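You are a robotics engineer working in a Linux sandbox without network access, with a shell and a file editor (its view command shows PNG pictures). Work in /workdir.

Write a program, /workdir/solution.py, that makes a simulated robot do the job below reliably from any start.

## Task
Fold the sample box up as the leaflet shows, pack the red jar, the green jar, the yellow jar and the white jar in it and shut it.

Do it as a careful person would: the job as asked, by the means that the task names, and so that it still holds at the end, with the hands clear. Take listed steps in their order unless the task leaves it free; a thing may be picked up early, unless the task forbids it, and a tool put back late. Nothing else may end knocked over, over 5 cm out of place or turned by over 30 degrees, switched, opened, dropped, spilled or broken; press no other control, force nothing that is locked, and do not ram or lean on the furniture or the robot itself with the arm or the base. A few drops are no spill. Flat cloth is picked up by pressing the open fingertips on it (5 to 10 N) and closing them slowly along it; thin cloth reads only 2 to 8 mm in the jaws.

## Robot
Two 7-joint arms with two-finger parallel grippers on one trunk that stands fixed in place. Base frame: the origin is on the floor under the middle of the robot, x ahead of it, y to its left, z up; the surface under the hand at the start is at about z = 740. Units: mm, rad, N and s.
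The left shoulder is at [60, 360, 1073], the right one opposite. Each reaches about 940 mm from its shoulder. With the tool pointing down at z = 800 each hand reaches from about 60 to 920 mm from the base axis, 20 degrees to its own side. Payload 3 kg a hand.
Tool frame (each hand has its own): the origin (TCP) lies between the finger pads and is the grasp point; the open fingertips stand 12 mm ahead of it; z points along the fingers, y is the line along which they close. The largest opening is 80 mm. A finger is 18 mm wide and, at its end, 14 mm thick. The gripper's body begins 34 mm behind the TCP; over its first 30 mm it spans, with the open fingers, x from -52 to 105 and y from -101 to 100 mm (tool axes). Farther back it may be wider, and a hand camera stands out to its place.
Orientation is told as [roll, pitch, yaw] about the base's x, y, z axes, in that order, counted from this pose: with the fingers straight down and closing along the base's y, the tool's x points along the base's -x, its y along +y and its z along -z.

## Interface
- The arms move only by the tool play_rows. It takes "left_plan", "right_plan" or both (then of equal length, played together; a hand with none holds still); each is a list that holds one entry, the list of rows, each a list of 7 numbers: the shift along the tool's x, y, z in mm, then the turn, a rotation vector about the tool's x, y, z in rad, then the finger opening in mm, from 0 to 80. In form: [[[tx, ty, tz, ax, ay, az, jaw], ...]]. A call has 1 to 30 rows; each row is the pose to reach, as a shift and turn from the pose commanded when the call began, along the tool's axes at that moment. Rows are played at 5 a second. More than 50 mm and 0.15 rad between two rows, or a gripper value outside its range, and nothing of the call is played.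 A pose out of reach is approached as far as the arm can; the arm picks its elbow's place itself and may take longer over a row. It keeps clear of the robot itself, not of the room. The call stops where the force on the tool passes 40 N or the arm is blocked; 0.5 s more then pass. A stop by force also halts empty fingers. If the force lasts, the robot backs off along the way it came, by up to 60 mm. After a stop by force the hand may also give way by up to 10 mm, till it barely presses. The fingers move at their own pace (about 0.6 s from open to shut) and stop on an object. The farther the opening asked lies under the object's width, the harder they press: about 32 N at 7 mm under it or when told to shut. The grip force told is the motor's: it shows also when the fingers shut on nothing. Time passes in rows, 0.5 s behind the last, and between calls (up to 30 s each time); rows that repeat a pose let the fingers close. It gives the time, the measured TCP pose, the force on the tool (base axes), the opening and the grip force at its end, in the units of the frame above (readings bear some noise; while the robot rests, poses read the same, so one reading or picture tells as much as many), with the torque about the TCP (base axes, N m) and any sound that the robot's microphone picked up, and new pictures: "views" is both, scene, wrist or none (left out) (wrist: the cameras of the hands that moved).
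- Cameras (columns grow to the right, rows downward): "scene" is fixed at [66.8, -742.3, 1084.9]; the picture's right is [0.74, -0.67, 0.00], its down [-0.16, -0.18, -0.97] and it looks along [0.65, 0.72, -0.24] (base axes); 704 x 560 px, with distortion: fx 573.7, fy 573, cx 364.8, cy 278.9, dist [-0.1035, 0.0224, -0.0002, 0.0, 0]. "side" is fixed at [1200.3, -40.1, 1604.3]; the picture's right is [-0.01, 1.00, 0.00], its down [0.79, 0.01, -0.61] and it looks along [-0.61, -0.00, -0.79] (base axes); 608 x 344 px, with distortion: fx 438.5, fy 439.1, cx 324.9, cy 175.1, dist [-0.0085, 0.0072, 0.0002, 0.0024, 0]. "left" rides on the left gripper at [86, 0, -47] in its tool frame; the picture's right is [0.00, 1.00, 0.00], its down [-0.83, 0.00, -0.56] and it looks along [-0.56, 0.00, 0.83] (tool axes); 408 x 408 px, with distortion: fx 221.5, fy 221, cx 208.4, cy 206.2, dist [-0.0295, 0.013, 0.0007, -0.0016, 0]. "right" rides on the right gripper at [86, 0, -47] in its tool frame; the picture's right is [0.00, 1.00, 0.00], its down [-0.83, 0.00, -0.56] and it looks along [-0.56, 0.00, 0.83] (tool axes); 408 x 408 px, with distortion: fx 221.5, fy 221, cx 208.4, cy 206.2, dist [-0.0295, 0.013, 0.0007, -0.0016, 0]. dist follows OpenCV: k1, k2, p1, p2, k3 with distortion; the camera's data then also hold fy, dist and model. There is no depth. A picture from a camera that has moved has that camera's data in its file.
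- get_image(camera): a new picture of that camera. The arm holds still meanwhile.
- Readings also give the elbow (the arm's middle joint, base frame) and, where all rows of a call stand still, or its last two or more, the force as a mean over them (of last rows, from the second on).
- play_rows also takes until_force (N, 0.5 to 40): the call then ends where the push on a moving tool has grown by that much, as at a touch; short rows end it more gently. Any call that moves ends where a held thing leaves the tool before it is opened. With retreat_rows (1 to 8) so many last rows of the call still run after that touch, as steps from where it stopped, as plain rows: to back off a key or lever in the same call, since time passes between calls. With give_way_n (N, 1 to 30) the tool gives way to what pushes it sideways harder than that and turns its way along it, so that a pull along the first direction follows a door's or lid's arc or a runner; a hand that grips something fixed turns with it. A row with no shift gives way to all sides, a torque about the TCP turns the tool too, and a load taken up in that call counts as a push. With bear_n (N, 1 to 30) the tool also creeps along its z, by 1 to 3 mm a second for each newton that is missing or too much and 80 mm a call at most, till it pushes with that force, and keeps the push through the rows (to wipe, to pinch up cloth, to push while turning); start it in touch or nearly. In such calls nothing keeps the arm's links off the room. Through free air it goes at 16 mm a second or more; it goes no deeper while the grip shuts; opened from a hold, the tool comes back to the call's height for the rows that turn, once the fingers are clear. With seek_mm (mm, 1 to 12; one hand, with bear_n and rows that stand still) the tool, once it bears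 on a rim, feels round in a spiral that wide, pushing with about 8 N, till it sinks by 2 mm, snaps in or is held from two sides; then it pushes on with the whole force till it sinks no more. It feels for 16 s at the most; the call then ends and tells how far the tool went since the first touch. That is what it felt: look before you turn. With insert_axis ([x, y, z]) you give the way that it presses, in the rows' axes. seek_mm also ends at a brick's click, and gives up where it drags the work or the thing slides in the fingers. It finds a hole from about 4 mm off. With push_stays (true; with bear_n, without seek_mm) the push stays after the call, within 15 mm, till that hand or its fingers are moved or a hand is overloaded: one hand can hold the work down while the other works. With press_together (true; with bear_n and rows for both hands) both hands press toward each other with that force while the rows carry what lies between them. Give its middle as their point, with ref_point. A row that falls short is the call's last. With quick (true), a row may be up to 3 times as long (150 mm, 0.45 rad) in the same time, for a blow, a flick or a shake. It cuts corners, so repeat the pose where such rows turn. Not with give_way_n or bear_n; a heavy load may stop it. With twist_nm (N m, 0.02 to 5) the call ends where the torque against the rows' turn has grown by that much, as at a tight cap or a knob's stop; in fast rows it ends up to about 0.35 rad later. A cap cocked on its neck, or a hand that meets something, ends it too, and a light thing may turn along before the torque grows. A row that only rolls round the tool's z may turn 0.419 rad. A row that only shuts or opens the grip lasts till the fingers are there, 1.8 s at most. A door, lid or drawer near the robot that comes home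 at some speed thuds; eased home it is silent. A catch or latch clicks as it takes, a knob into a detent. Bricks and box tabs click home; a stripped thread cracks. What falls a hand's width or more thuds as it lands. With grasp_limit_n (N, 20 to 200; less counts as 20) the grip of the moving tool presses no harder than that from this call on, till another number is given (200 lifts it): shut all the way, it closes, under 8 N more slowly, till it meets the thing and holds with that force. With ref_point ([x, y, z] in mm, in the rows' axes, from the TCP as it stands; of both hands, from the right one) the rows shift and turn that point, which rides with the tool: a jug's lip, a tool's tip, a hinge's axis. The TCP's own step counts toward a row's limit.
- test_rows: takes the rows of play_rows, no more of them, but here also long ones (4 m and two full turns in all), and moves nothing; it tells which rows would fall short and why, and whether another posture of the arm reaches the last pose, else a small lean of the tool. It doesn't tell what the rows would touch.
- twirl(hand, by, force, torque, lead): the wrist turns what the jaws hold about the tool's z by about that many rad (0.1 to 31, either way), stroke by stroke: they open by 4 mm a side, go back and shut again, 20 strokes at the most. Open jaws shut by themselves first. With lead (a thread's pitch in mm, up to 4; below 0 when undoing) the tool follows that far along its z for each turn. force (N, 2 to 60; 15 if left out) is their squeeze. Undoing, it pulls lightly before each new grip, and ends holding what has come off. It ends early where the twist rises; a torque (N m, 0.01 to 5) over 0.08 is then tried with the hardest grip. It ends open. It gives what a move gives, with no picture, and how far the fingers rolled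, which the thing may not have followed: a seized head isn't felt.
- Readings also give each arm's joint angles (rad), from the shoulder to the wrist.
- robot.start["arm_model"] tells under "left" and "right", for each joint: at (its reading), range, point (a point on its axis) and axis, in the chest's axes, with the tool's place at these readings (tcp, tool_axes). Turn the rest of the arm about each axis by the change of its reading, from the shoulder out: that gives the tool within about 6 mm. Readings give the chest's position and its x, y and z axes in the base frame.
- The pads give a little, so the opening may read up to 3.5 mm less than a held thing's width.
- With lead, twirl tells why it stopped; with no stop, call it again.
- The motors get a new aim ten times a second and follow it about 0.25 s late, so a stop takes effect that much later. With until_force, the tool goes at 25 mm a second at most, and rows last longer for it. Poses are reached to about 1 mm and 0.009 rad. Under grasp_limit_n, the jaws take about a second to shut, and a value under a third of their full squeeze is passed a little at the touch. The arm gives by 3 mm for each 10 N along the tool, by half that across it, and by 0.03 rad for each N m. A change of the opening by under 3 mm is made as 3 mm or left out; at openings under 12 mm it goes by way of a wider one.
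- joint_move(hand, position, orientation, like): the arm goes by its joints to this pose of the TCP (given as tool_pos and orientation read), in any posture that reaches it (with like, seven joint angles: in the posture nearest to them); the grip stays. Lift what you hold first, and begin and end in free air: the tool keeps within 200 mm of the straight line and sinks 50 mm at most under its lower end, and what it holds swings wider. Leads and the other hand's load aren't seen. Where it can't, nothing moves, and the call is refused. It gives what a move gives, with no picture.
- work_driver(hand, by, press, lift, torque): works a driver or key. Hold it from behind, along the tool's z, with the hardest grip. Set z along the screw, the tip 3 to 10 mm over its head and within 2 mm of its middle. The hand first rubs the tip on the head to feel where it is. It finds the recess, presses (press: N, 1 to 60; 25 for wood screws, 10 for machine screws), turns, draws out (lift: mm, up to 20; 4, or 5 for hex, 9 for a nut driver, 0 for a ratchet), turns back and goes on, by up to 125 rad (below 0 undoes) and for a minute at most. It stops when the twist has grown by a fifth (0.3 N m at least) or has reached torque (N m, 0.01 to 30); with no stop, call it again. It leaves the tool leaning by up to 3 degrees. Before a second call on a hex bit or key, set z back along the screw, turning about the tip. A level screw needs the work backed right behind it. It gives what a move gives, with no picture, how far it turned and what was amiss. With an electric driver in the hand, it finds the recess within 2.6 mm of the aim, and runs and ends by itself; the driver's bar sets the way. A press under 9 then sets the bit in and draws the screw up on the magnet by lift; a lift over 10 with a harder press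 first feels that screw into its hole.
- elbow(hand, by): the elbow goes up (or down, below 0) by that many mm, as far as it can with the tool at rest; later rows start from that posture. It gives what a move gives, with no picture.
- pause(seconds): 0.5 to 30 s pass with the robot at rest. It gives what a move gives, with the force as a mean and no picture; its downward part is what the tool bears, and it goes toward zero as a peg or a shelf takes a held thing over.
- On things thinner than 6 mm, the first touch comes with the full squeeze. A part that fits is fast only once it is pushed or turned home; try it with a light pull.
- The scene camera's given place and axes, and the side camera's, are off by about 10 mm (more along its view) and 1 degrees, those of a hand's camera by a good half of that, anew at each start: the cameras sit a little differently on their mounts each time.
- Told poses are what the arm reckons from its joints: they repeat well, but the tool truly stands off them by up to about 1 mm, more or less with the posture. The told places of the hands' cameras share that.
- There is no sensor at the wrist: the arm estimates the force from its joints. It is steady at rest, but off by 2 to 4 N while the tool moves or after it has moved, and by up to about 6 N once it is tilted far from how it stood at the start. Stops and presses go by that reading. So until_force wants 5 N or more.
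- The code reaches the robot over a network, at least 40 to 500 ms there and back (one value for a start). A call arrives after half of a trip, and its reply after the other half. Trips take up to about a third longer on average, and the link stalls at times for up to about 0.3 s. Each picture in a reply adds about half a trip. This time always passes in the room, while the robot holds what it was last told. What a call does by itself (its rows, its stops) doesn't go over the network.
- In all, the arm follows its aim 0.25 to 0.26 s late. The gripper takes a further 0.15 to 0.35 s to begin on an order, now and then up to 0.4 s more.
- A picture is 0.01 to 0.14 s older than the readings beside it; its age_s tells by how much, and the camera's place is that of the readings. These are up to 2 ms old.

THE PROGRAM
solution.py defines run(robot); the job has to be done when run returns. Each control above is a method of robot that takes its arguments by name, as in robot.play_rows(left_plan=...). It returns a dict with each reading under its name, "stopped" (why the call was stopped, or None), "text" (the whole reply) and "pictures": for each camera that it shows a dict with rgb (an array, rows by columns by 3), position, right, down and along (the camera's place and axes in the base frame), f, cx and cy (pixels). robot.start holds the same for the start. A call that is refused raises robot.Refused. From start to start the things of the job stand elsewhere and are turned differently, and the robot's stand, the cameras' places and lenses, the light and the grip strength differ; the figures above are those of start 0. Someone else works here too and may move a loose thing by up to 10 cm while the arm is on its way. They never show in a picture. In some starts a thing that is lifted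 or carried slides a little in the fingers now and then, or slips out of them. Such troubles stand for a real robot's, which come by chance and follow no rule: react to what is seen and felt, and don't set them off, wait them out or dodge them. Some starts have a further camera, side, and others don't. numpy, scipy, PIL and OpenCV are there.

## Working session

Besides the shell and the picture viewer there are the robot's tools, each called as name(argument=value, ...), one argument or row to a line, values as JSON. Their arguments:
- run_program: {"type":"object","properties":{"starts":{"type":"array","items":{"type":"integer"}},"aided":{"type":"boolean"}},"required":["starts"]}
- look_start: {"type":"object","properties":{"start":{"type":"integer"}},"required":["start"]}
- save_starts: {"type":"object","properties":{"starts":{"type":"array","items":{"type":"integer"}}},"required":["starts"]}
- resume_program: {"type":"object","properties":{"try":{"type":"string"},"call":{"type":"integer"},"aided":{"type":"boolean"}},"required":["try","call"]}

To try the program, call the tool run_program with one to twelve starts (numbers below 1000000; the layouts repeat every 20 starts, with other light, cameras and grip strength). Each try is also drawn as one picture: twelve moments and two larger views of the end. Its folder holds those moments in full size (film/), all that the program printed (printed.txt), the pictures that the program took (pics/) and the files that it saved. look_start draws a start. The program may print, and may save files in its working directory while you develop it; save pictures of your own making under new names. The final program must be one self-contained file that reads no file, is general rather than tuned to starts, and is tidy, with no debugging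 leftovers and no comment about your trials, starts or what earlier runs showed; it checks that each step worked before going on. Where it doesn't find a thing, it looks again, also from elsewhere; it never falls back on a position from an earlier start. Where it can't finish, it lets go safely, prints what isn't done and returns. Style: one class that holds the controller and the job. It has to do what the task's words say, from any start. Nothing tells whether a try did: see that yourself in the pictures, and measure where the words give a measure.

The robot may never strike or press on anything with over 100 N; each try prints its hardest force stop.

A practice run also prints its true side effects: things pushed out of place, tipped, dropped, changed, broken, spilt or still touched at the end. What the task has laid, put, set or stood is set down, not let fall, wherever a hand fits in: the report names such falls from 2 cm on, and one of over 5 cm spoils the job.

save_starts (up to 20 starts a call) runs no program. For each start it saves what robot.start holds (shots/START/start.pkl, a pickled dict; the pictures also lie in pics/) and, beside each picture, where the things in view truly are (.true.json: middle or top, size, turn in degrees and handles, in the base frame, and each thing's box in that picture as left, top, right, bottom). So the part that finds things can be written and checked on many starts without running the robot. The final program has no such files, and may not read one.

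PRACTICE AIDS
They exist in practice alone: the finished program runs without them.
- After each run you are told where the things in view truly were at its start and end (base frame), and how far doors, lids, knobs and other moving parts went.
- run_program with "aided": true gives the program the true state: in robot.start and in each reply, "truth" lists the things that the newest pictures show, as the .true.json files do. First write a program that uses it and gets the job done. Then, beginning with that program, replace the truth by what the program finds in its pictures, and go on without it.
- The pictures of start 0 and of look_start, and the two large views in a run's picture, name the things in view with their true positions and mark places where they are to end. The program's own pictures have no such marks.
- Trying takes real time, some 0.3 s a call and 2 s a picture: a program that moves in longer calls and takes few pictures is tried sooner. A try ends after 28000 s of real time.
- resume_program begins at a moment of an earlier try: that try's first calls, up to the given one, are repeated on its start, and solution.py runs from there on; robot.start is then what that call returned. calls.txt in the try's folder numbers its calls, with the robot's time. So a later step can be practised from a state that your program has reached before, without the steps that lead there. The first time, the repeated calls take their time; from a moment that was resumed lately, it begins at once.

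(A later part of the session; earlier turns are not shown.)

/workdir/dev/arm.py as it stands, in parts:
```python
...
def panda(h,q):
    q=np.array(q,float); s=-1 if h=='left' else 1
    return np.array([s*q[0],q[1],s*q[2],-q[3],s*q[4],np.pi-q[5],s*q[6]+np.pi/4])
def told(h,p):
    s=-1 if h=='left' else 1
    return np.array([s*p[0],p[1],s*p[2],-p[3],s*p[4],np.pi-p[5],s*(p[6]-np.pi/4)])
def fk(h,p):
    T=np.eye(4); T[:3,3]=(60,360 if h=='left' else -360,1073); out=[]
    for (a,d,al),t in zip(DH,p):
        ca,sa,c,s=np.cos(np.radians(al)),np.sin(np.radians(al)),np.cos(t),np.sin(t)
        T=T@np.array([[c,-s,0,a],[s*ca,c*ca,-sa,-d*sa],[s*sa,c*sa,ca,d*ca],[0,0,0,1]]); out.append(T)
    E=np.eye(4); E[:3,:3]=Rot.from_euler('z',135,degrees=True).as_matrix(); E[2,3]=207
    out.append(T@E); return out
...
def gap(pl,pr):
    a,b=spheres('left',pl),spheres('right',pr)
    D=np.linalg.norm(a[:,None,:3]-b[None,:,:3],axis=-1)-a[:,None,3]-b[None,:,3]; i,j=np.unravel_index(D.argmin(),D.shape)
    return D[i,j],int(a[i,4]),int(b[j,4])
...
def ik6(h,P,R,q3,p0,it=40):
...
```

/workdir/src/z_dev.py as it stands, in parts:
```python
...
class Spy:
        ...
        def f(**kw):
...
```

```bash
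cd /workdir && f(){ sed -n "$2p" runs/087_start$1/trace.txt | cut -c1-175 | sed 's/play_rows play<//; s/stopped in row/ST/'; echo; }; f 43 174,190; f 42 14,21; f 42 150,156; f 44 16,22; grep -c "passed its limit" runs/07[0-6]_start*/trace.txt | tr '\n' ' '
```

```text
174 None get_image photos<perch<look<look<make_room   
175 248.6 hold<hold_end L(-4.3,-131.8,149.7)F(-0,0,-1)w80q0.3 R(-0.2,161.8,42.7)F(1,1,4)w80q0.7  
176 None get_image photos<check_unmoved<hold<hold_end<stand_side   
177 249.7 hold<hold_end L(-4.4,-131.8,149.7)F(-0,0,-1)w80q0.3 R(-0.2,161.5,21.4)F(2,0,2)w80q0.6  
178 252.3 hold<hold_end L(-4.5,-131.7,149.6)F(-1,0,-1)w80q0.3 R(-0.6,162.5,17.5)F(1,-0,3)w80q0.6 ST 9 (right hand): the force on the tool changed by
179 253.6 hold<hold_end L(-4.4,-131.8,149.7)F(-0,0,-1)w80q0.3 R(-0.4,162.1,17.4)F(3,-0,8)w80q0.6  
180 255.2 press<hold L(-4.2,-131.9,149.8)F(-1,0,-1)w80q0.3 R(-0.5,162.1,17.1)F(6,-0,20)w80q0.6  
181 256.9 bend<stand_side L(155.2,-3.8,86.2)F(-0,-0,-1)w0q0.4 R(-0.5,162.1,17.1)F(6,-2,22)w80q0.6  
182 257.9 bend<stand_side L(155.5,-3.6,42.6)F(1,-0,1)w0q0.3 R(-0.5,162.1,17.1)F(6,-1,23)w80q0.6  
183 259.1 bend<stand_side L(155.5,-3.4,23.4)F(1,0,0)w0q0.3 R(-0.5,162.1,17.1)F(7,-0,23)w80q0.6  
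184 263.7 bend<stand_side L(72.1,-3.8,42.9)F(7,-0,-0)w0q0.3 R(-2.0,162.1,17.1)F(2,-1,21)w80q0.6  
185 271.2 pause wait<bend<stand_side<a<succeeds L(71.1,-3.8,43.1)F(5,0,-0)w0q0.3 R(-2.2,162.2,17.1)F(2,-1,21)w80q0.6  
186 273.0 bend<stand_side L(125.9,-3.3,46.5)F(-1,1,0)w0q0.3 R(-2.2,162.2,17.1)F(2,-1,21)w80q0.6  
187 274.1 bend<stand_side L(132.4,-3.9,91.2)F(1,0,-1)w0q0.4 R(-2.2,162.2,17.1)F(2,-0,22)w80q0.6  
188 274.9 rise<perch<look L(133.2,-3.2,93.3)F(1,0,1)w0q0.4 R(-1.0,162.2,18.1)F(3,1,2)w80q0.6 ST 2 (right hand): the force on the tool passed its lim
189 276.7 let_go<let_go L(132.3,-10.2,146.6)F(2,1,-0)w0q0.5 R(-1.6,162.4,17.6)F(1,1,2)w80q0.6  
190 278.5 let_go<let_go L(132.5,-10.0,146.5)F(2,1,-0)w0q0.5 R(-1.3,175.7,69.6)F(0,1,1)w80q0.8  

14 None get_image photos<check_unmoved<slide<slide<make_room   
15 None get_image photos<check_unmoved<slide<slide<make_room   
16 20.6 slide<slide<make_room L(0.4,-157.8,19.1)F(-2,1,1)w0q0.2 R(0.5,152.4,18.8)F(-1,-0,-1)w0q-0.1  
17 22.7 slide<slide<make_room L(0.4,-157.9,16.5)F(-2,0,2)w0q0.2 R(0.5,152.3,15.9)F(-0,0,0)w0q-0.0  
18 24.5 slide<slide<make_room L(0.4,-157.9,16.3)F(-0,-1,8)w0q0.2 R(0.5,152.2,15.5)F(2,1,8)w0q-0.0  
19 25.7 slide<slide<make_room L(-1.5,-157.0,16.6)F(-2,2,1)w10q0.2 R(-2.4,152.2,15.7)F(-0,2,0)w0q-0.1 ST 3 (left hand): the force on the tool passed 
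20 27.8 rise<perch<look L(0.9,-158.0,151.0)F(-2,2,2)w0q0.3 R(0.8,152.4,151.9)F(-1,0,-1)w0q-0.3  
21 29.3 perch<look<look L(0.3,-129.9,151.4)F(-1,0,1)w80q0.3 R(-0.1,245.4,151.6)F(-1,-1,-1)w80q-0.4  

150 None get_image photos<check_unmoved<slide<slide<make_room   
151 253.0 slide<slide<make_room L(0.5,-157.3,19.2)F(-1,0,1)w0q0.4 R(0.3,151.9,18.2)F(-1,1,1)w0q0.1  
152 255.2 slide<slide<make_room L(0.6,-157.4,17.4)F(-2,0,2)w0q0.4 R(0.4,151.5,15.7)F(-1,0,0)w0q0.1  
153 257.0 slide<slide<make_room L(0.4,-157.0,16.2)F(0,-1,10)w0q0.4 R(0.3,151.5,15.5)F(0,3,8)w0q0.1  
154 258.9 slide<slide<make_room L(-18.2,-157.4,16.6)F(-1,1,1)w0q0.5 R(-17.6,151.8,15.7)F(1,-1,1)w10q0.0 ST 6 (right hand): the force on the tool pas
155 261.0 rise<perch<look L(0.9,-157.0,151.2)F(-1,1,1)w0q1.1 R(0.7,151.6,151.8)F(-0,1,-3)w0q-0.1  
156 262.7 perch<look<look L(-0.2,-129.9,151.3)F(-1,0,1)w80q0.9 R(0.0,245.6,151.6)F(0,-1,-2)w80q-0.2  

16 None get_image photos<check_unmoved<slide<slide<make_room   
17 23.9 slide<slide<make_room L(0.1,-157.7,19.3)F(1,-1,1)w0q0.3 R(-0.5,152.2,18.7)F(-0,-2,1)w0q0.1  
18 26.2 slide<slide<make_room L(-0.2,-157.9,16.7)F(1,-1,2)w0q0.3 R(-0.6,152.1,16.3)F(-0,-2,3)w0q0.1  
19 28.1 slide<slide<make_room L(-0.2,-157.9,16.6)F(2,-2,6)w0q0.3 R(-0.5,152.1,16.1)F(0,0,9)w0q0.1  
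20 29.5 slide<slide<make_room L(-6.7,-156.9,16.7)F(-1,-1,3)w0q0.3 R(-0.8,152.3,16.3)F(-0,-1,2)w0q0.1 ST 3 (left hand): the force on the tool passed 
21 31.6 rise<perch<look L(-0.5,-157.3,151.6)F(-1,-0,-1)w0q0.6 R(-0.9,152.2,151.4)F(1,-0,-0)w0q0.1  
22 33.2 perch<look<look L(0.1,-129.6,151.4)F(-1,-1,1)w80q0.6 R(-0.4,245.9,151.3)F(-0,-2,1)w80q-0.0  

runs/070_start46/trace.txt:1 runs/071_start46/trace.txt:1 runs/072_start46/trace.txt:0 runs/073_start46/trace.txt:0 runs/074_start51/trace.txt:1 runs/074_start52/trace.txt:2 runs/074_start53/trace.txt:0 runs/074_start54/trace.txt:0 runs/074_start55/trace.txt:0 runs/074_start56/trace.txt:0 runs/075_start57/trace.txt:0 runs/075_start58/trace.txt:0 runs/075_start59/trace.txt:3 runs/075_start60/trace.txt:0 runs/075_start61/trace.txt:0 runs/075_start62/trace.txt:0 runs/076_start63/trace.txt:3 runs/076_start64/trace.txt:0 runs/076_start65/trace.txt:0 runs/076_start66/trace.txt:0 runs/076_start67/trace.txt:0 runs/076_start68/trace.txt:0 
```

```bash
cd /workdir && python3 -c "
from PIL import Image
a=[Image.open(f'runs/087_start45/pics/{n}.png').convert('RGB') for n in ('337_left','338_right','375_right')]+[Image.open(f'runs/087_start45/pics/{n}.png').convert('RGB') for n in ('443_right',)]
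m=Image.new('RGB',(408*4,408))
for i,x in enumerate(a): m.paste(x,(408*i,0))
m.save('/tmp/m.png')"; grep -h "look\|survey" runs/087_start45/log.txt | cut -c1-90 | head -20
```

```text
[12 16s] survey q0.86 (590,-43,177) err(0.3,-1.2)y-0.1
[24 39s] look q0.85 (529,-170,179) err(0.1,-0.2)y-0.0
[52 98s] look q0.86 (532,-173,178) err(0.5,0.9)y0.3 ns=33/33
[64 118s] look q0.82 (479,-180,179) err(-0.0,1.5)y-0.5
[76 136s] look q0.81 (474,-181,180) err(0.7,1.7)y-0.2
[106 200s] look q0.80 (473,-182,179) err(0.6,1.9)y-0.1 fs=32/31
[123 238s] look q0.79 (472,-182,178) err(0.3,2.1)y-0.6 fs=79/80
[134 257s] look q0.81 (519,-182,180) err(0.4,1.1)y-0.1
[152 296s] look q0.82 (522,-183,179) err(0.5,1.7)y-0.6 ns=79/79
[168 333s] look q0.83 (523,-183,180) err(-0.1,1.2)y-0.3 fs=79/80 ns=76/76 nbe=86/87
[168 333s] look q0.83 (523,-183,180) err(-0.1,1.2)y-0.3 nbe=87/87
[185 372s] look q0.78 (524,-183,180) err(-0.0,1.5)y-0.5 fs=79/80 ns=75/75 nfe=85/87
[185 372s] look q0.78 (524,-183,180) err(-0.0,1.5)y-0.5 nfe=81/87
[201 410s] look q0.83 (523,-184,179) err(0.6,1.6)y0.2 fs=75/76 ns=76/75 fbe=86/86
[201 410s] look q0.83 (523,-184,179) err(0.6,1.6)y0.2 fbe=84/86
[217 450s] look q0.80 (524,-184,179) err(0.5,1.6)y0.2 fs=76/76 ns=75/75 ffe=85/87
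[217 450s] look q0.80 (524,-184,179) err(0.5,1.6)y0.2 ffe=81/87
[263 554s] look q0.83 (523,-183,179) err(-0.0,-1.5)y-0.7
[273 574s] look q0.74 (473,-149,180) err(-0.5,-1.6)y-0.3
[292 615s] look q0.74 (474,-152,180) err(-0.1,1.4)y-0.2 fla=17/20
```

View /tmp/m.png

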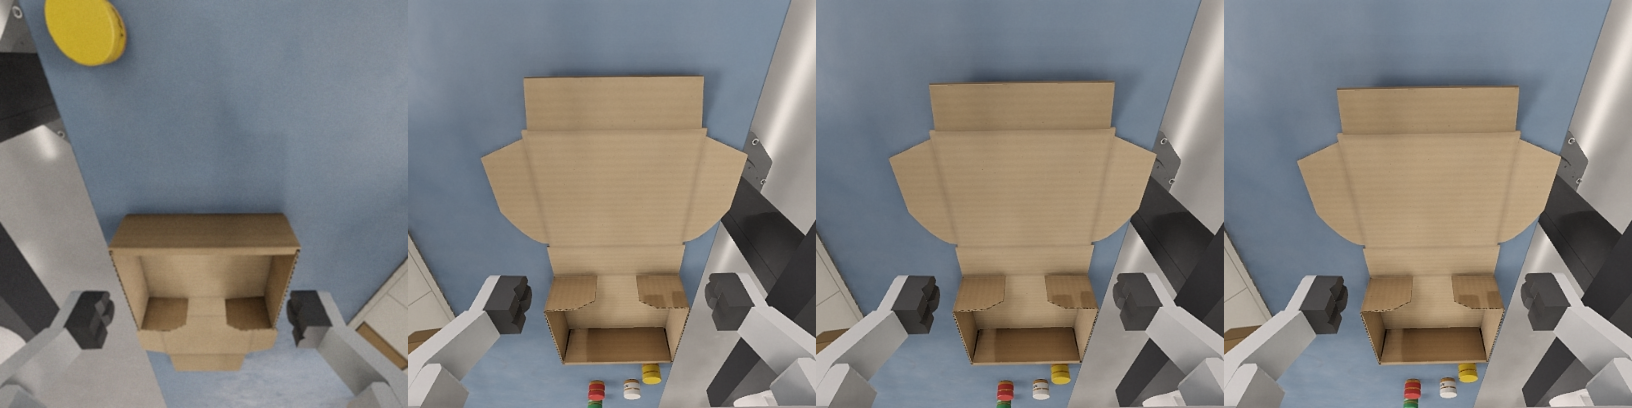

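```bash
cd /workdir && python3 - <<'E'
import sys; sys.path.insert(0,'dev')
from arm import *
for run,c in (('087_start41',306),('087_start43',398),('087_start44',373),('087_start42',381)):
    J={int(r[0]):r for r in np.loadtxt(f'runs/{run}/joints.txt')}; r=J[c]
    pl,pr=panda('left',r[1:8]),panda('right',r[8:15])
    TL=fk('right',panda('right',r[1:8]))[-1]; TR=fk('right',pr)[-1]
    out=[]
    for dxl,dxr in ((0,0),(0,20),(0,35),(-30,0),(-30,35),(30,0)):
        p2,_=ik6('right',TR[:3,3]+(dxr,0,0),TR[:3,:3],pr[2],pr)
        m=panda('right',r[1:8]); l2,_=ik6('right',TL[:3,3]+(dxl,0,0),TL[:3,:3],m[2],m)
        out.append('%d/%d: %.0f(%d,%d)'%(dxl,dxr,*gap(panda('left',told('right',l2)),p2)))
    print(run,TR[:3,3].round(),r[3],out)
E
grep "raise_back_wall<a" runs/087_start41/trace.txt | cut -c1-150 | sed 's/play_rows play<//'
```

```text
087_start41 [ 511. -138.  955.] 0.585 ['0/0: 19(5,8)', '0/20: 28(6,8)', '0/35: 32(6,8)', '-30/0: 22(5,5)', '-30/35: 25(5,5)', '30/0: 3(5,8)']
087_start43 [454. -97. 955.] 0.836 ['0/0: 22(5,8)', '0/20: 31(6,8)', '0/35: 36(6,8)', '-30/0: 9(5,8)', '-30/35: 19(5,5)', '30/0: 33(6,8)']
087_start44 [ 477. -137.  956.] 0.696 ['0/0: 27(5,8)', '0/20: 30(6,8)', '0/35: 34(6,8)', '-30/0: 23(5,5)', '-30/35: 24(5,5)', '30/0: 20(5,8)']
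087_start42 [ 405. -138.  963.] 0.908 ['0/0: 7(5,8)', '0/20: 19(5,8)', '0/35: 29(5,8)', '-30/0: -2(5,8)', '-30/35: 20(5,8)', '30/0: 40(5,8)']
294 None get_image photos<check_unmoved<hold<raise_back_wall<a   
305 550.2 raise_back_wall<a L(-1.5,-72.0,70.7)F(5,-3,26)w70q0.6 R(0.3,31.7,219.7)F(-1,3,0)w3q0.4  
306 551.2 raise_back_wall<a L(-1.5,-72.1,70.7)F(5,-3,25)w70q0.6 R(0.3,14.7,214.9)F(-3,3,0)w3q0.5  
307 556.0 raise_back_wall<a L(-1.7,-70.1,70.7)F(4,-1,27)w70q0.6 R(0.2,221.1,155.6)F(-2,-2,1)w3q0.2  
309 558.9 raise_back_wall<a L(-1.7,-70.0,70.7)F(3,-1,25)w70q0.6 R(0.4,221.3,205.8)F(1,1,-1)w50q0.2  
```

```bash
cd /workdir && ls && wc -l src/* && cat src/a_head.py
```

```text
dev
pics
runs
shots
solution.py
src
start0
  123 src/a_head.py
  212 src/b_arm.py
  385 src/c_eye.py
  749 src/d_job.py
   74 src/z_dev.py
 1543 total
"""Fold the sample box up, pack the four jars in it and shut it.

Most places are given in the box's own frame: the origin lies on the table under the middle of the
box's base, Y points toward the lid, Z up, and X toward the near side (the one facing the robot).
"""
import contextlib
import itertools
import re
from functools import partial

import cv2
import numpy as np
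from scipy.optimize import least_squares
from scipy.spatial.transform import Rotation

TABLE = 740.0                       # height of the table top
CARD = 3.0                          # thickness of the card
WALL = 56.0                         # height of the rolled front wall
JAR_RADIUS, JAR_HEIGHT = 19.5, 30.0
GRASP = 24.0                        # height at which a jar is held
JARS = ('red', 'green', 'yellow', 'white')
HANDS = ('left', 'right')
OTHER = {'left': 'right', 'right': 'left'}
END = {'left': -1, 'right': 1}      # the end of the box, along its Y, that is each hand's own
SHOULDER = {'left': np.array([60.0, 360.0]), 'right': np.array([60.0, -360.0])}
X, Y, Z = np.eye(3)
AROUND = np.stack(np.meshgrid(*[np.arange(-45, 46.0)] * 2, indexing='ij'), -1)      # a fine map around a jar


def vec(*values):
    return np.array(values, float)


def turn(axis, degrees):
    return Rotation.from_rotvec(np.radians(degrees) * np.asarray(axis, float)).as_matrix()


def lean(toward_x, toward_y):
    """Tips the wrist over the fingertips by so many degrees toward +X and +Y."""
    return Rotation.from_rotvec(np.radians([-toward_y, toward_x, 0])).as_matrix()


def swing(outward, degrees):
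    """For a panel that lay along `outward`: the way it points at this angle, and its outer face's normal."""
    a = np.radians(degrees)
    return outward * np.cos(a) + Z * np.sin(a), outward * np.sin(a) - Z * np.cos(a)


# Tool orientations with the fingers down, named by the side on which the hand's camera sits.
NEAR = np.diag([1.0, -1.0, -1.0])
BACK = turn(Z, 90) @ NEAR
FRONT = turn(Z, -90) @ NEAR
NEUTRAL = np.diag([-1.0, 1.0, -1.0])        # what the robot tells as orientation [0, 0, 0]
TIP = vec(0, 0, 12)                         # the fingertips' middle in the tool frame
CAMERA = vec(86, 0, -47)                    # the hand camera's place in the tool frame


def at_own_end(hand, slant):
    """A hand's orientation toward its own end of the box: its camera on that side, its wrist leaned that way."""
    return lean(0, END[hand] * slant) @ (FRONT if hand == 'left' else BACK)


def blank():
    """The flat blank: panel -> (parent, point on the crease, way from the crease to the free edge, outline)."""
    def both_sides(half):
        return half + [(-x, y) for x, y in reversed(half)]
    panels = {
        'base': (None, None, None, both_sides([(86.5, -76.5), (86.5, 76.5)])),
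        'front': ('base', (0, -76.5), -Y, both_sides([(87, -76.5), (87, -130)])),
        'top': ('front', (0, -130), -Y, both_sides([(84.5, -130), (84.5, -136.5)])),
        'inner': ('top', (0, -136.5), -Y, both_sides([(84.2, -136.5), (80.7, -187.7)])),
        'back': ('base', (0, 76.5), Y, both_sides([(87, 76.5), (87, 129.5)])),
        'lid': ('back', (0, 129.5), Y, both_sides([(83, 129.5), (83, 272.5)])),
        'flap': ('lid', (0, 272.5), Y, both_sides([(77.7, 272.5), (65.7, 317.2)])),
    }
    side = [(86.5, -73.2), (139.8, -73.2), (139.8, 73.2), (86.5, 73.2)]
    ear = [(89.5, 73.2), (137.8, 73.2), (137.8, 113.6), (127.8, 133.1), (89.5, 133.1)]
    wing = [(82, 135.5), (96, 140.5), (108, 152), (117.6, 166.2), (127.2, 185.5), (127.2, 248.7), (82, 266)]
    for name, s in (('near', 1), ('far', -1)):
        def mirror(outline, t=1):
            return [(s * x, t * y) for x, y in outline]
        panels[name + ' side'] = ('base', (s * 86.5, 0), s * X, mirror(side))
        panels[name + ' front ear'] = (name + ' side', (0, -73.2), -Y, mirror(ear, -1))
        panels[name + ' back ear'] = (name + ' side', (0, 73.2), Y, mirror(ear))
        panels[name + ' wing'] = ('lid', (s * 82, 0), s * X, mirror(wing))
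        panels[name + ' tab'] = ('inner', (0, -187.7), -Y, mirror([(31, -187.7), (31, -190.7), (65, -190.7), (65, -187.7)]))
    return panels


PANELS = blank()
HINGE = vec(0, 76.5, CARD / 2)  # on the back wall's crease
LID_ROOM = (236, 205, 305)      # what the work on the far wing needs of the table
ROLLED = {'front': 90, 'inner': 90, 'near side': 89, 'far side': 89, 'near front ear': 90, 'far front ear': 90}


class BoxPacker:
    """Drives both arms, keeps track of the box and the jars through the hand cameras, and does the job."""

    CELL = 4.0      # grain of the table's map

    def __init__(self, robot):
        self.robot = robot
        self.reading = dict(robot.start)
        self.aim = {hand: self.measured(hand) for hand in HANDS}
        self.jaw = {hand: float(np.clip(self.reading[hand + '_gripper_width'], 0, 80)) for hand in HANDS}
        self.clicks = 0
        self.carried = None                                 # the jar in the left hand
        self.holder = None                                  # the hand that holds the box,
        self.held_at, self.push = np.zeros(3), 0            # where it stood last, and how hard it bears down
        self.mount = {hand: np.zeros(6) for hand in HANDS}  # each camera's shift and turn off its told place
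        self.table_warmth = {}
        self.cells = np.stack(np.meshgrid(np.arange(200, 1000, self.CELL), np.arange(-700, 700, self.CELL), indexing='ij'), -1)
        self.bare = np.zeros(self.cells.shape[:2], bool)    # where the table's top has been seen
        self.covered = self.bare.copy()                     # where the box or a jar has stood
        self.rim = self.rims()
        self.pose = vec(550, -120, 180)                     # the box's x, y and yaw; only a place to begin looking
        self.angles = dict.fromkeys(PANELS, 0.0)
        self.farther = dict.fromkeys(PANELS, 0)             # how much more than usual each panel needs bending
        self.lid_lifted = False
        self.jars = {}                                      # each jar's place,
        self.axis = dict.fromkeys(JARS, Z)                  # and the way from its foot to its cap
        self.views = []
```

```bash
cd /workdir && cat src/b_arm.py
```

```text
    # ------------------------------------------------------------------ moving the arms

    def note(self, reply):
        self.reading.update(reply)
        self.clicks += str(reply.get('heard')).count('click')
        return reply

    def measured(self, hand):
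        orientation = Rotation.from_euler('xyz', self.reading[hand + '_orientation']).as_matrix() @ NEUTRAL
        return vec(*self.reading[hand + '_tool_pos']), orientation

    def to_base(self, point, pose=None):
        pose = self.pose if pose is None else pose
        return vec(pose[0], pose[1], TABLE) + turn(Z, pose[2]) @ point

    def to_box(self, point, pose=None):
        pose = self.pose if pose is None else pose
        return (point - vec(pose[0], pose[1], TABLE)) @ turn(Z, pose[2])

    def at(self, point, tool, part=TIP, jaw=None, pose=None):
        """The waypoint that puts a part of the tool (tool axes) on a point of the box's frame."""
        pose = self.pose if pose is None else pose
        return self.to_base(vec(*point) - tool @ part, pose), turn(Z, pose[2]) @ tool, jaw

    def aimed(self, hand, part):
        position, orientation = self.aim[hand]
        return self.to_box(position + orientation @ part)

    def shifted(self, hand, shift, jaw=None):
        position, orientation = self.aim[hand]
        return position + turn(Z, self.pose[2]) @ vec(*shift), orientation, jaw

    @staticmethod
    def foot(tool, jaw=0, toward=0 * X):
        """The fingertips' lowest edge or corner; of those on the side `toward`, if that is given."""
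        corners = np.array([(9 * a, (jaw / 2 + 14) * b, 12) for a in (-1, 1) for b in (-1, 1)])
        merit = corners @ tool.T @ (3 * toward - Z)
        return corners[merit > merit.max() - 0.3].mean(axis=0)

    def rows_for(self, ways, step):
        """Cuts the hands' waypoints into equally many poses, none farther apart than a row may be."""
        poses = {hand: [(*self.aim[hand], self.jaw[hand])] for hand in ways}
        for i in range(max(map(len, ways.values()))):
            legs = {}
            for hand, way in ways.items():
                (p0, r0, j0), (p1, r1, j1) = poses[hand][-1], way[min(i, len(way) - 1)]
                legs[hand] = (p0, r0, j0, p1 - p0, Rotation.from_matrix(r0.T @ r1).as_rotvec(), 0 if j1 is None else j1 - j0)
            count = int(max(max(np.linalg.norm(leg[3]) / step, np.linalg.norm(leg[4]) / 0.14) for leg in legs.values())) + 1
            for hand, (p0, r0, j0, shift, twist, opening) in legs.items():
                for f in np.arange(1, count + 1) / count:
                    poses[hand].append((p0 + f * shift, r0 @ Rotation.from_rotvec(f * twist).as_matrix(), j0 + f * opening))
        return {hand: way[1:] for hand, way in poses.items()}

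    def play(self, batch, **options):
        """Plays one call's poses and follows where they leave each hand's aim. Gives the rows played and why it stopped."""
        plans = {}
        for hand, way in batch.items():
            position, orientation = self.aim[hand]
            plans[hand + '_plan'] = [[[*((p - position) @ orientation).tolist(),
                                       *Rotation.from_matrix(orientation.T @ r).as_rotvec().tolist(),
                                       float(np.clip(jaw, 0, 80))] for p, r, jaw in way]]
        reply = self.note(self.robot.play_rows(views='none', **plans, **options))
        stopped = reply['stopped'] or ''
        short = re.search(r'out of reach.*?row (\d+)', reply['text'])      # a row that falls short ends the call, too
        row = re.search(r'row (\d+)', stopped) or short
        for hand, way in batch.items():
            played = min(int(row.group(1)), len(way)) if row else len(way)
            before = way[played - 2][0] if played > 1 else self.aim[hand][0]
            position, orientation, self.jaw[hand] = way[played - 1]
            here = self.measured(hand)
            if "row's line" in stopped:
                leg = position - before
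                position = before + leg * np.clip((here[0] - before) @ leg / max(leg @ leg, 1e-9), -3, 1)
            elif stopped or 'bear_n' in options or (short and np.linalg.norm(here[0] - position) > 3):
                position, orientation = here
            self.aim[hand] = (position, orientation)
        return played, stopped

    def move(self, ways, step=40, rest=0, **options):
        """Moves the hands through their waypoints. Tells whether a touch (until_force) ended the move."""
        if self.holder in ways:
            self.holder = None
        poses = self.rows_for({hand: way if isinstance(way, list) else [way] for hand, way in ways.items()}, step)
        poses = {hand: way + way[-1:] * rest for hand, way in poses.items()}
        jolts = 0
        while any(poses.values()):
            played, stopped = self.play({hand: way[:30] for hand, way in poses.items()}, **options)
            poses = {hand: way[played:] for hand, way in poses.items()}
            overload = 'passed its limit' in stopped
            if 'held thing' in stopped:
                if self.carried:
                    name, self.carried = self.carried, None
                    self.jars[name] = self.measured('left')[0][:2]
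                    raise RuntimeError(f'the {name} jar slipped from the fingers')
            elif overload and self.holder and jolts < 2 and (self.holder in stopped or 'until_force' in options):
                jolts += 1
                self.press(self.holder)         # an overload of either hand ends the holding hand's push
                if 'until_force' in options:
                    return True
            elif overload or 'blocked' in stopped:
                raise RuntimeError('a hand ran into something')
            elif stopped:
                return True
        return False

    def go(self, hand, way, **options):
        return self.move({hand: way}, **options)

    def settle(self, hand, way, **options):
        """Goes to a waypoint in free air and counts further moves from where the hand has truly come to rest."""
        self.go(hand, way, rest=1, **options)
        self.aim[hand] = self.measured(hand)

    def grip(self, hand, jaw):
        self.go(hand, (*self.aim[hand], jaw), rest=3)
        return self.reading[hand + '_gripper_width']

    def wait(self, seconds):
        self.note(self.robot.pause(seconds=seconds))

    def give(self):
        """How far the hand that holds the box has been drawn along with it."""
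        return (self.measured(self.holder)[0] - self.held_at) * (1, 1, 0) if self.holder else 0 * X

    def follow_holder(self):
        shift = self.give()
        self.pose, self.held_at = self.pose + shift, self.held_at + shift

    def touch(self, hand, end, force=6):
        """Creeps toward a waypoint. Tells whether it met something that pushes back, yields, or stops it twice."""
        way, given, first = end[0] - self.aim[hand][0], self.give(), None
        way /= np.linalg.norm(way)
        for _ in range(6):
            stopped = self.go(hand, end, step=1.2, until_force=force)
            if (self.give() - given) @ way > 0.8:
                return True
            if not stopped:
                return False
            here = self.aim[hand][0]
            if -way @ self.reading[hand + '_wrist_force'] > force or (first is not None and np.linalg.norm(here - first) < 1.5):
                return True
            first = here
        return True

    def take_posture(self, hand, waypoint, wrist=None):
        """Goes by the joints to a waypoint high over the table, with the elbow upright."""
        position, orientation, _ = waypoint
        sign = -1 if hand == 'left' else 1
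        out = (position - 207 * orientation[:, 2])[:2] - SHOULDER[hand]
        heading = np.arctan2(out[1], out[0])
        roll = (heading - np.arctan2(-orientation[1, 0], -orientation[0, 0]) + np.pi) % (2 * np.pi) - np.pi
        shoulder, elbow = (np.interp(np.linalg.norm(out), (300, 550, 750), a) for a in ((-0.6, 0.1, 0.8), (2.8, 2.2, 1.2)))
        like = [sign * heading, shoulder, 0, elbow, *(wrist or (0, np.pi - shoulder - elbow, sign * roll))]
        self.note(self.robot.joint_move(hand=hand, position=position.tolist(), like=[float(q) for q in like],
                                        orientation=Rotation.from_matrix(orientation @ NEUTRAL).as_euler('xyz').tolist()))
        self.aim[hand] = (position, orientation)

    def rise(self, height):
        """Lifts both hands straight up till their fingertips are so high over the table; singly if one holds the other up."""
        for hands, slack in ((HANDS, 2), (['left'], 25), (['right'], 25)):
            missing = {hand: height - self.aimed(hand, TIP)[2] for hand in hands}
            ways = {hand: [self.shifted(hand, Z * min(up, 15)), self.shifted(hand, Z * up)]
                    for hand, up in missing.items() if up > slack}
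            if ways:
                self.move(ways, step=30)
            for hand in hands:
                if np.linalg.norm(self.measured(hand)[0] - self.aim[hand][0]) > 2:
                    self.aim[hand] = self.measured(hand)

    def within_reach(self, hand, point, tool):
        """The tool's orientation, leaned toward the arm's shoulder if the point lies too far out for it."""
        home = self.to_box(vec(*SHOULDER[hand], TABLE)) - (point - 219 * tool[:, 2]) * (1, 1, 0)
        distance = np.linalg.norm(home[:2])
        return lean(*home[:2] / distance * np.clip((distance - 772) / 3.5, 0, 30)) @ tool

    def press(self, hand):
        """Makes a hand bear down on the box and stay so."""
        if self.push:
            self.go(hand, self.shifted(hand, 0 * Z), rest=4, bear_n=self.push, push_stays=True,
                    insert_axis=(-self.aim[hand][1][2]).tolist())
        self.holder = hand

    def hold(self, hand, point, tool, jaw, force=22, by_way_of=()):
        """Presses the fingertips on a point of the box and leaves them pressing."""
        point, foot = vec(*point), self.foot(tool, jaw)
        first, *further = by_way_of or [point + Z * 25]
        self.go(hand, [self.at(first + Z * up, tool, foot, jaw) for up in (45, 0)])
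        self.check_unmoved(hand)
        self.go(hand, [self.at(place, tool, foot) for place in (*further, point + Z * 3.5)], step=12)
        self.go(hand, self.at(point - Z * 6, tool, foot), step=0.6, until_force=5)
        self.go(hand, self.shifted(hand, -1.5 * Z), step=0.5)
        self.push = force
        self.press(hand)
        self.held_at = self.measured(hand)[0]
        if abs(self.aimed(hand, foot)[2] - point[2]) > 8:
            raise RuntimeError('the box is not under the holding hand')

    def let_go(self):
        """Frees both hands from whatever they are at."""
        for hand in sorted(HANDS, key=lambda hand: hand == self.holder):
            try:
                self.aim[hand] = self.measured(hand)
                if hand == 'left' and self.carried:
                    self.set_down(self.jars[self.carried], self.aim[hand][1])
                elif self.reading[hand + '_gripper_force'] > 15 and self.reading[hand + '_gripper_width'] > 1:
                    self.grip(hand, min(self.reading[hand + '_gripper_width'] + 25, 80))
                position, orientation = self.aim[hand]
                self.go(hand, (position - 45 * orientation[:, 2] + 10 * Z, orientation, None), step=10)
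            except (RuntimeError, self.robot.Refused) as trouble:
                print('while letting go:', trouble)
        self.carried = None
```

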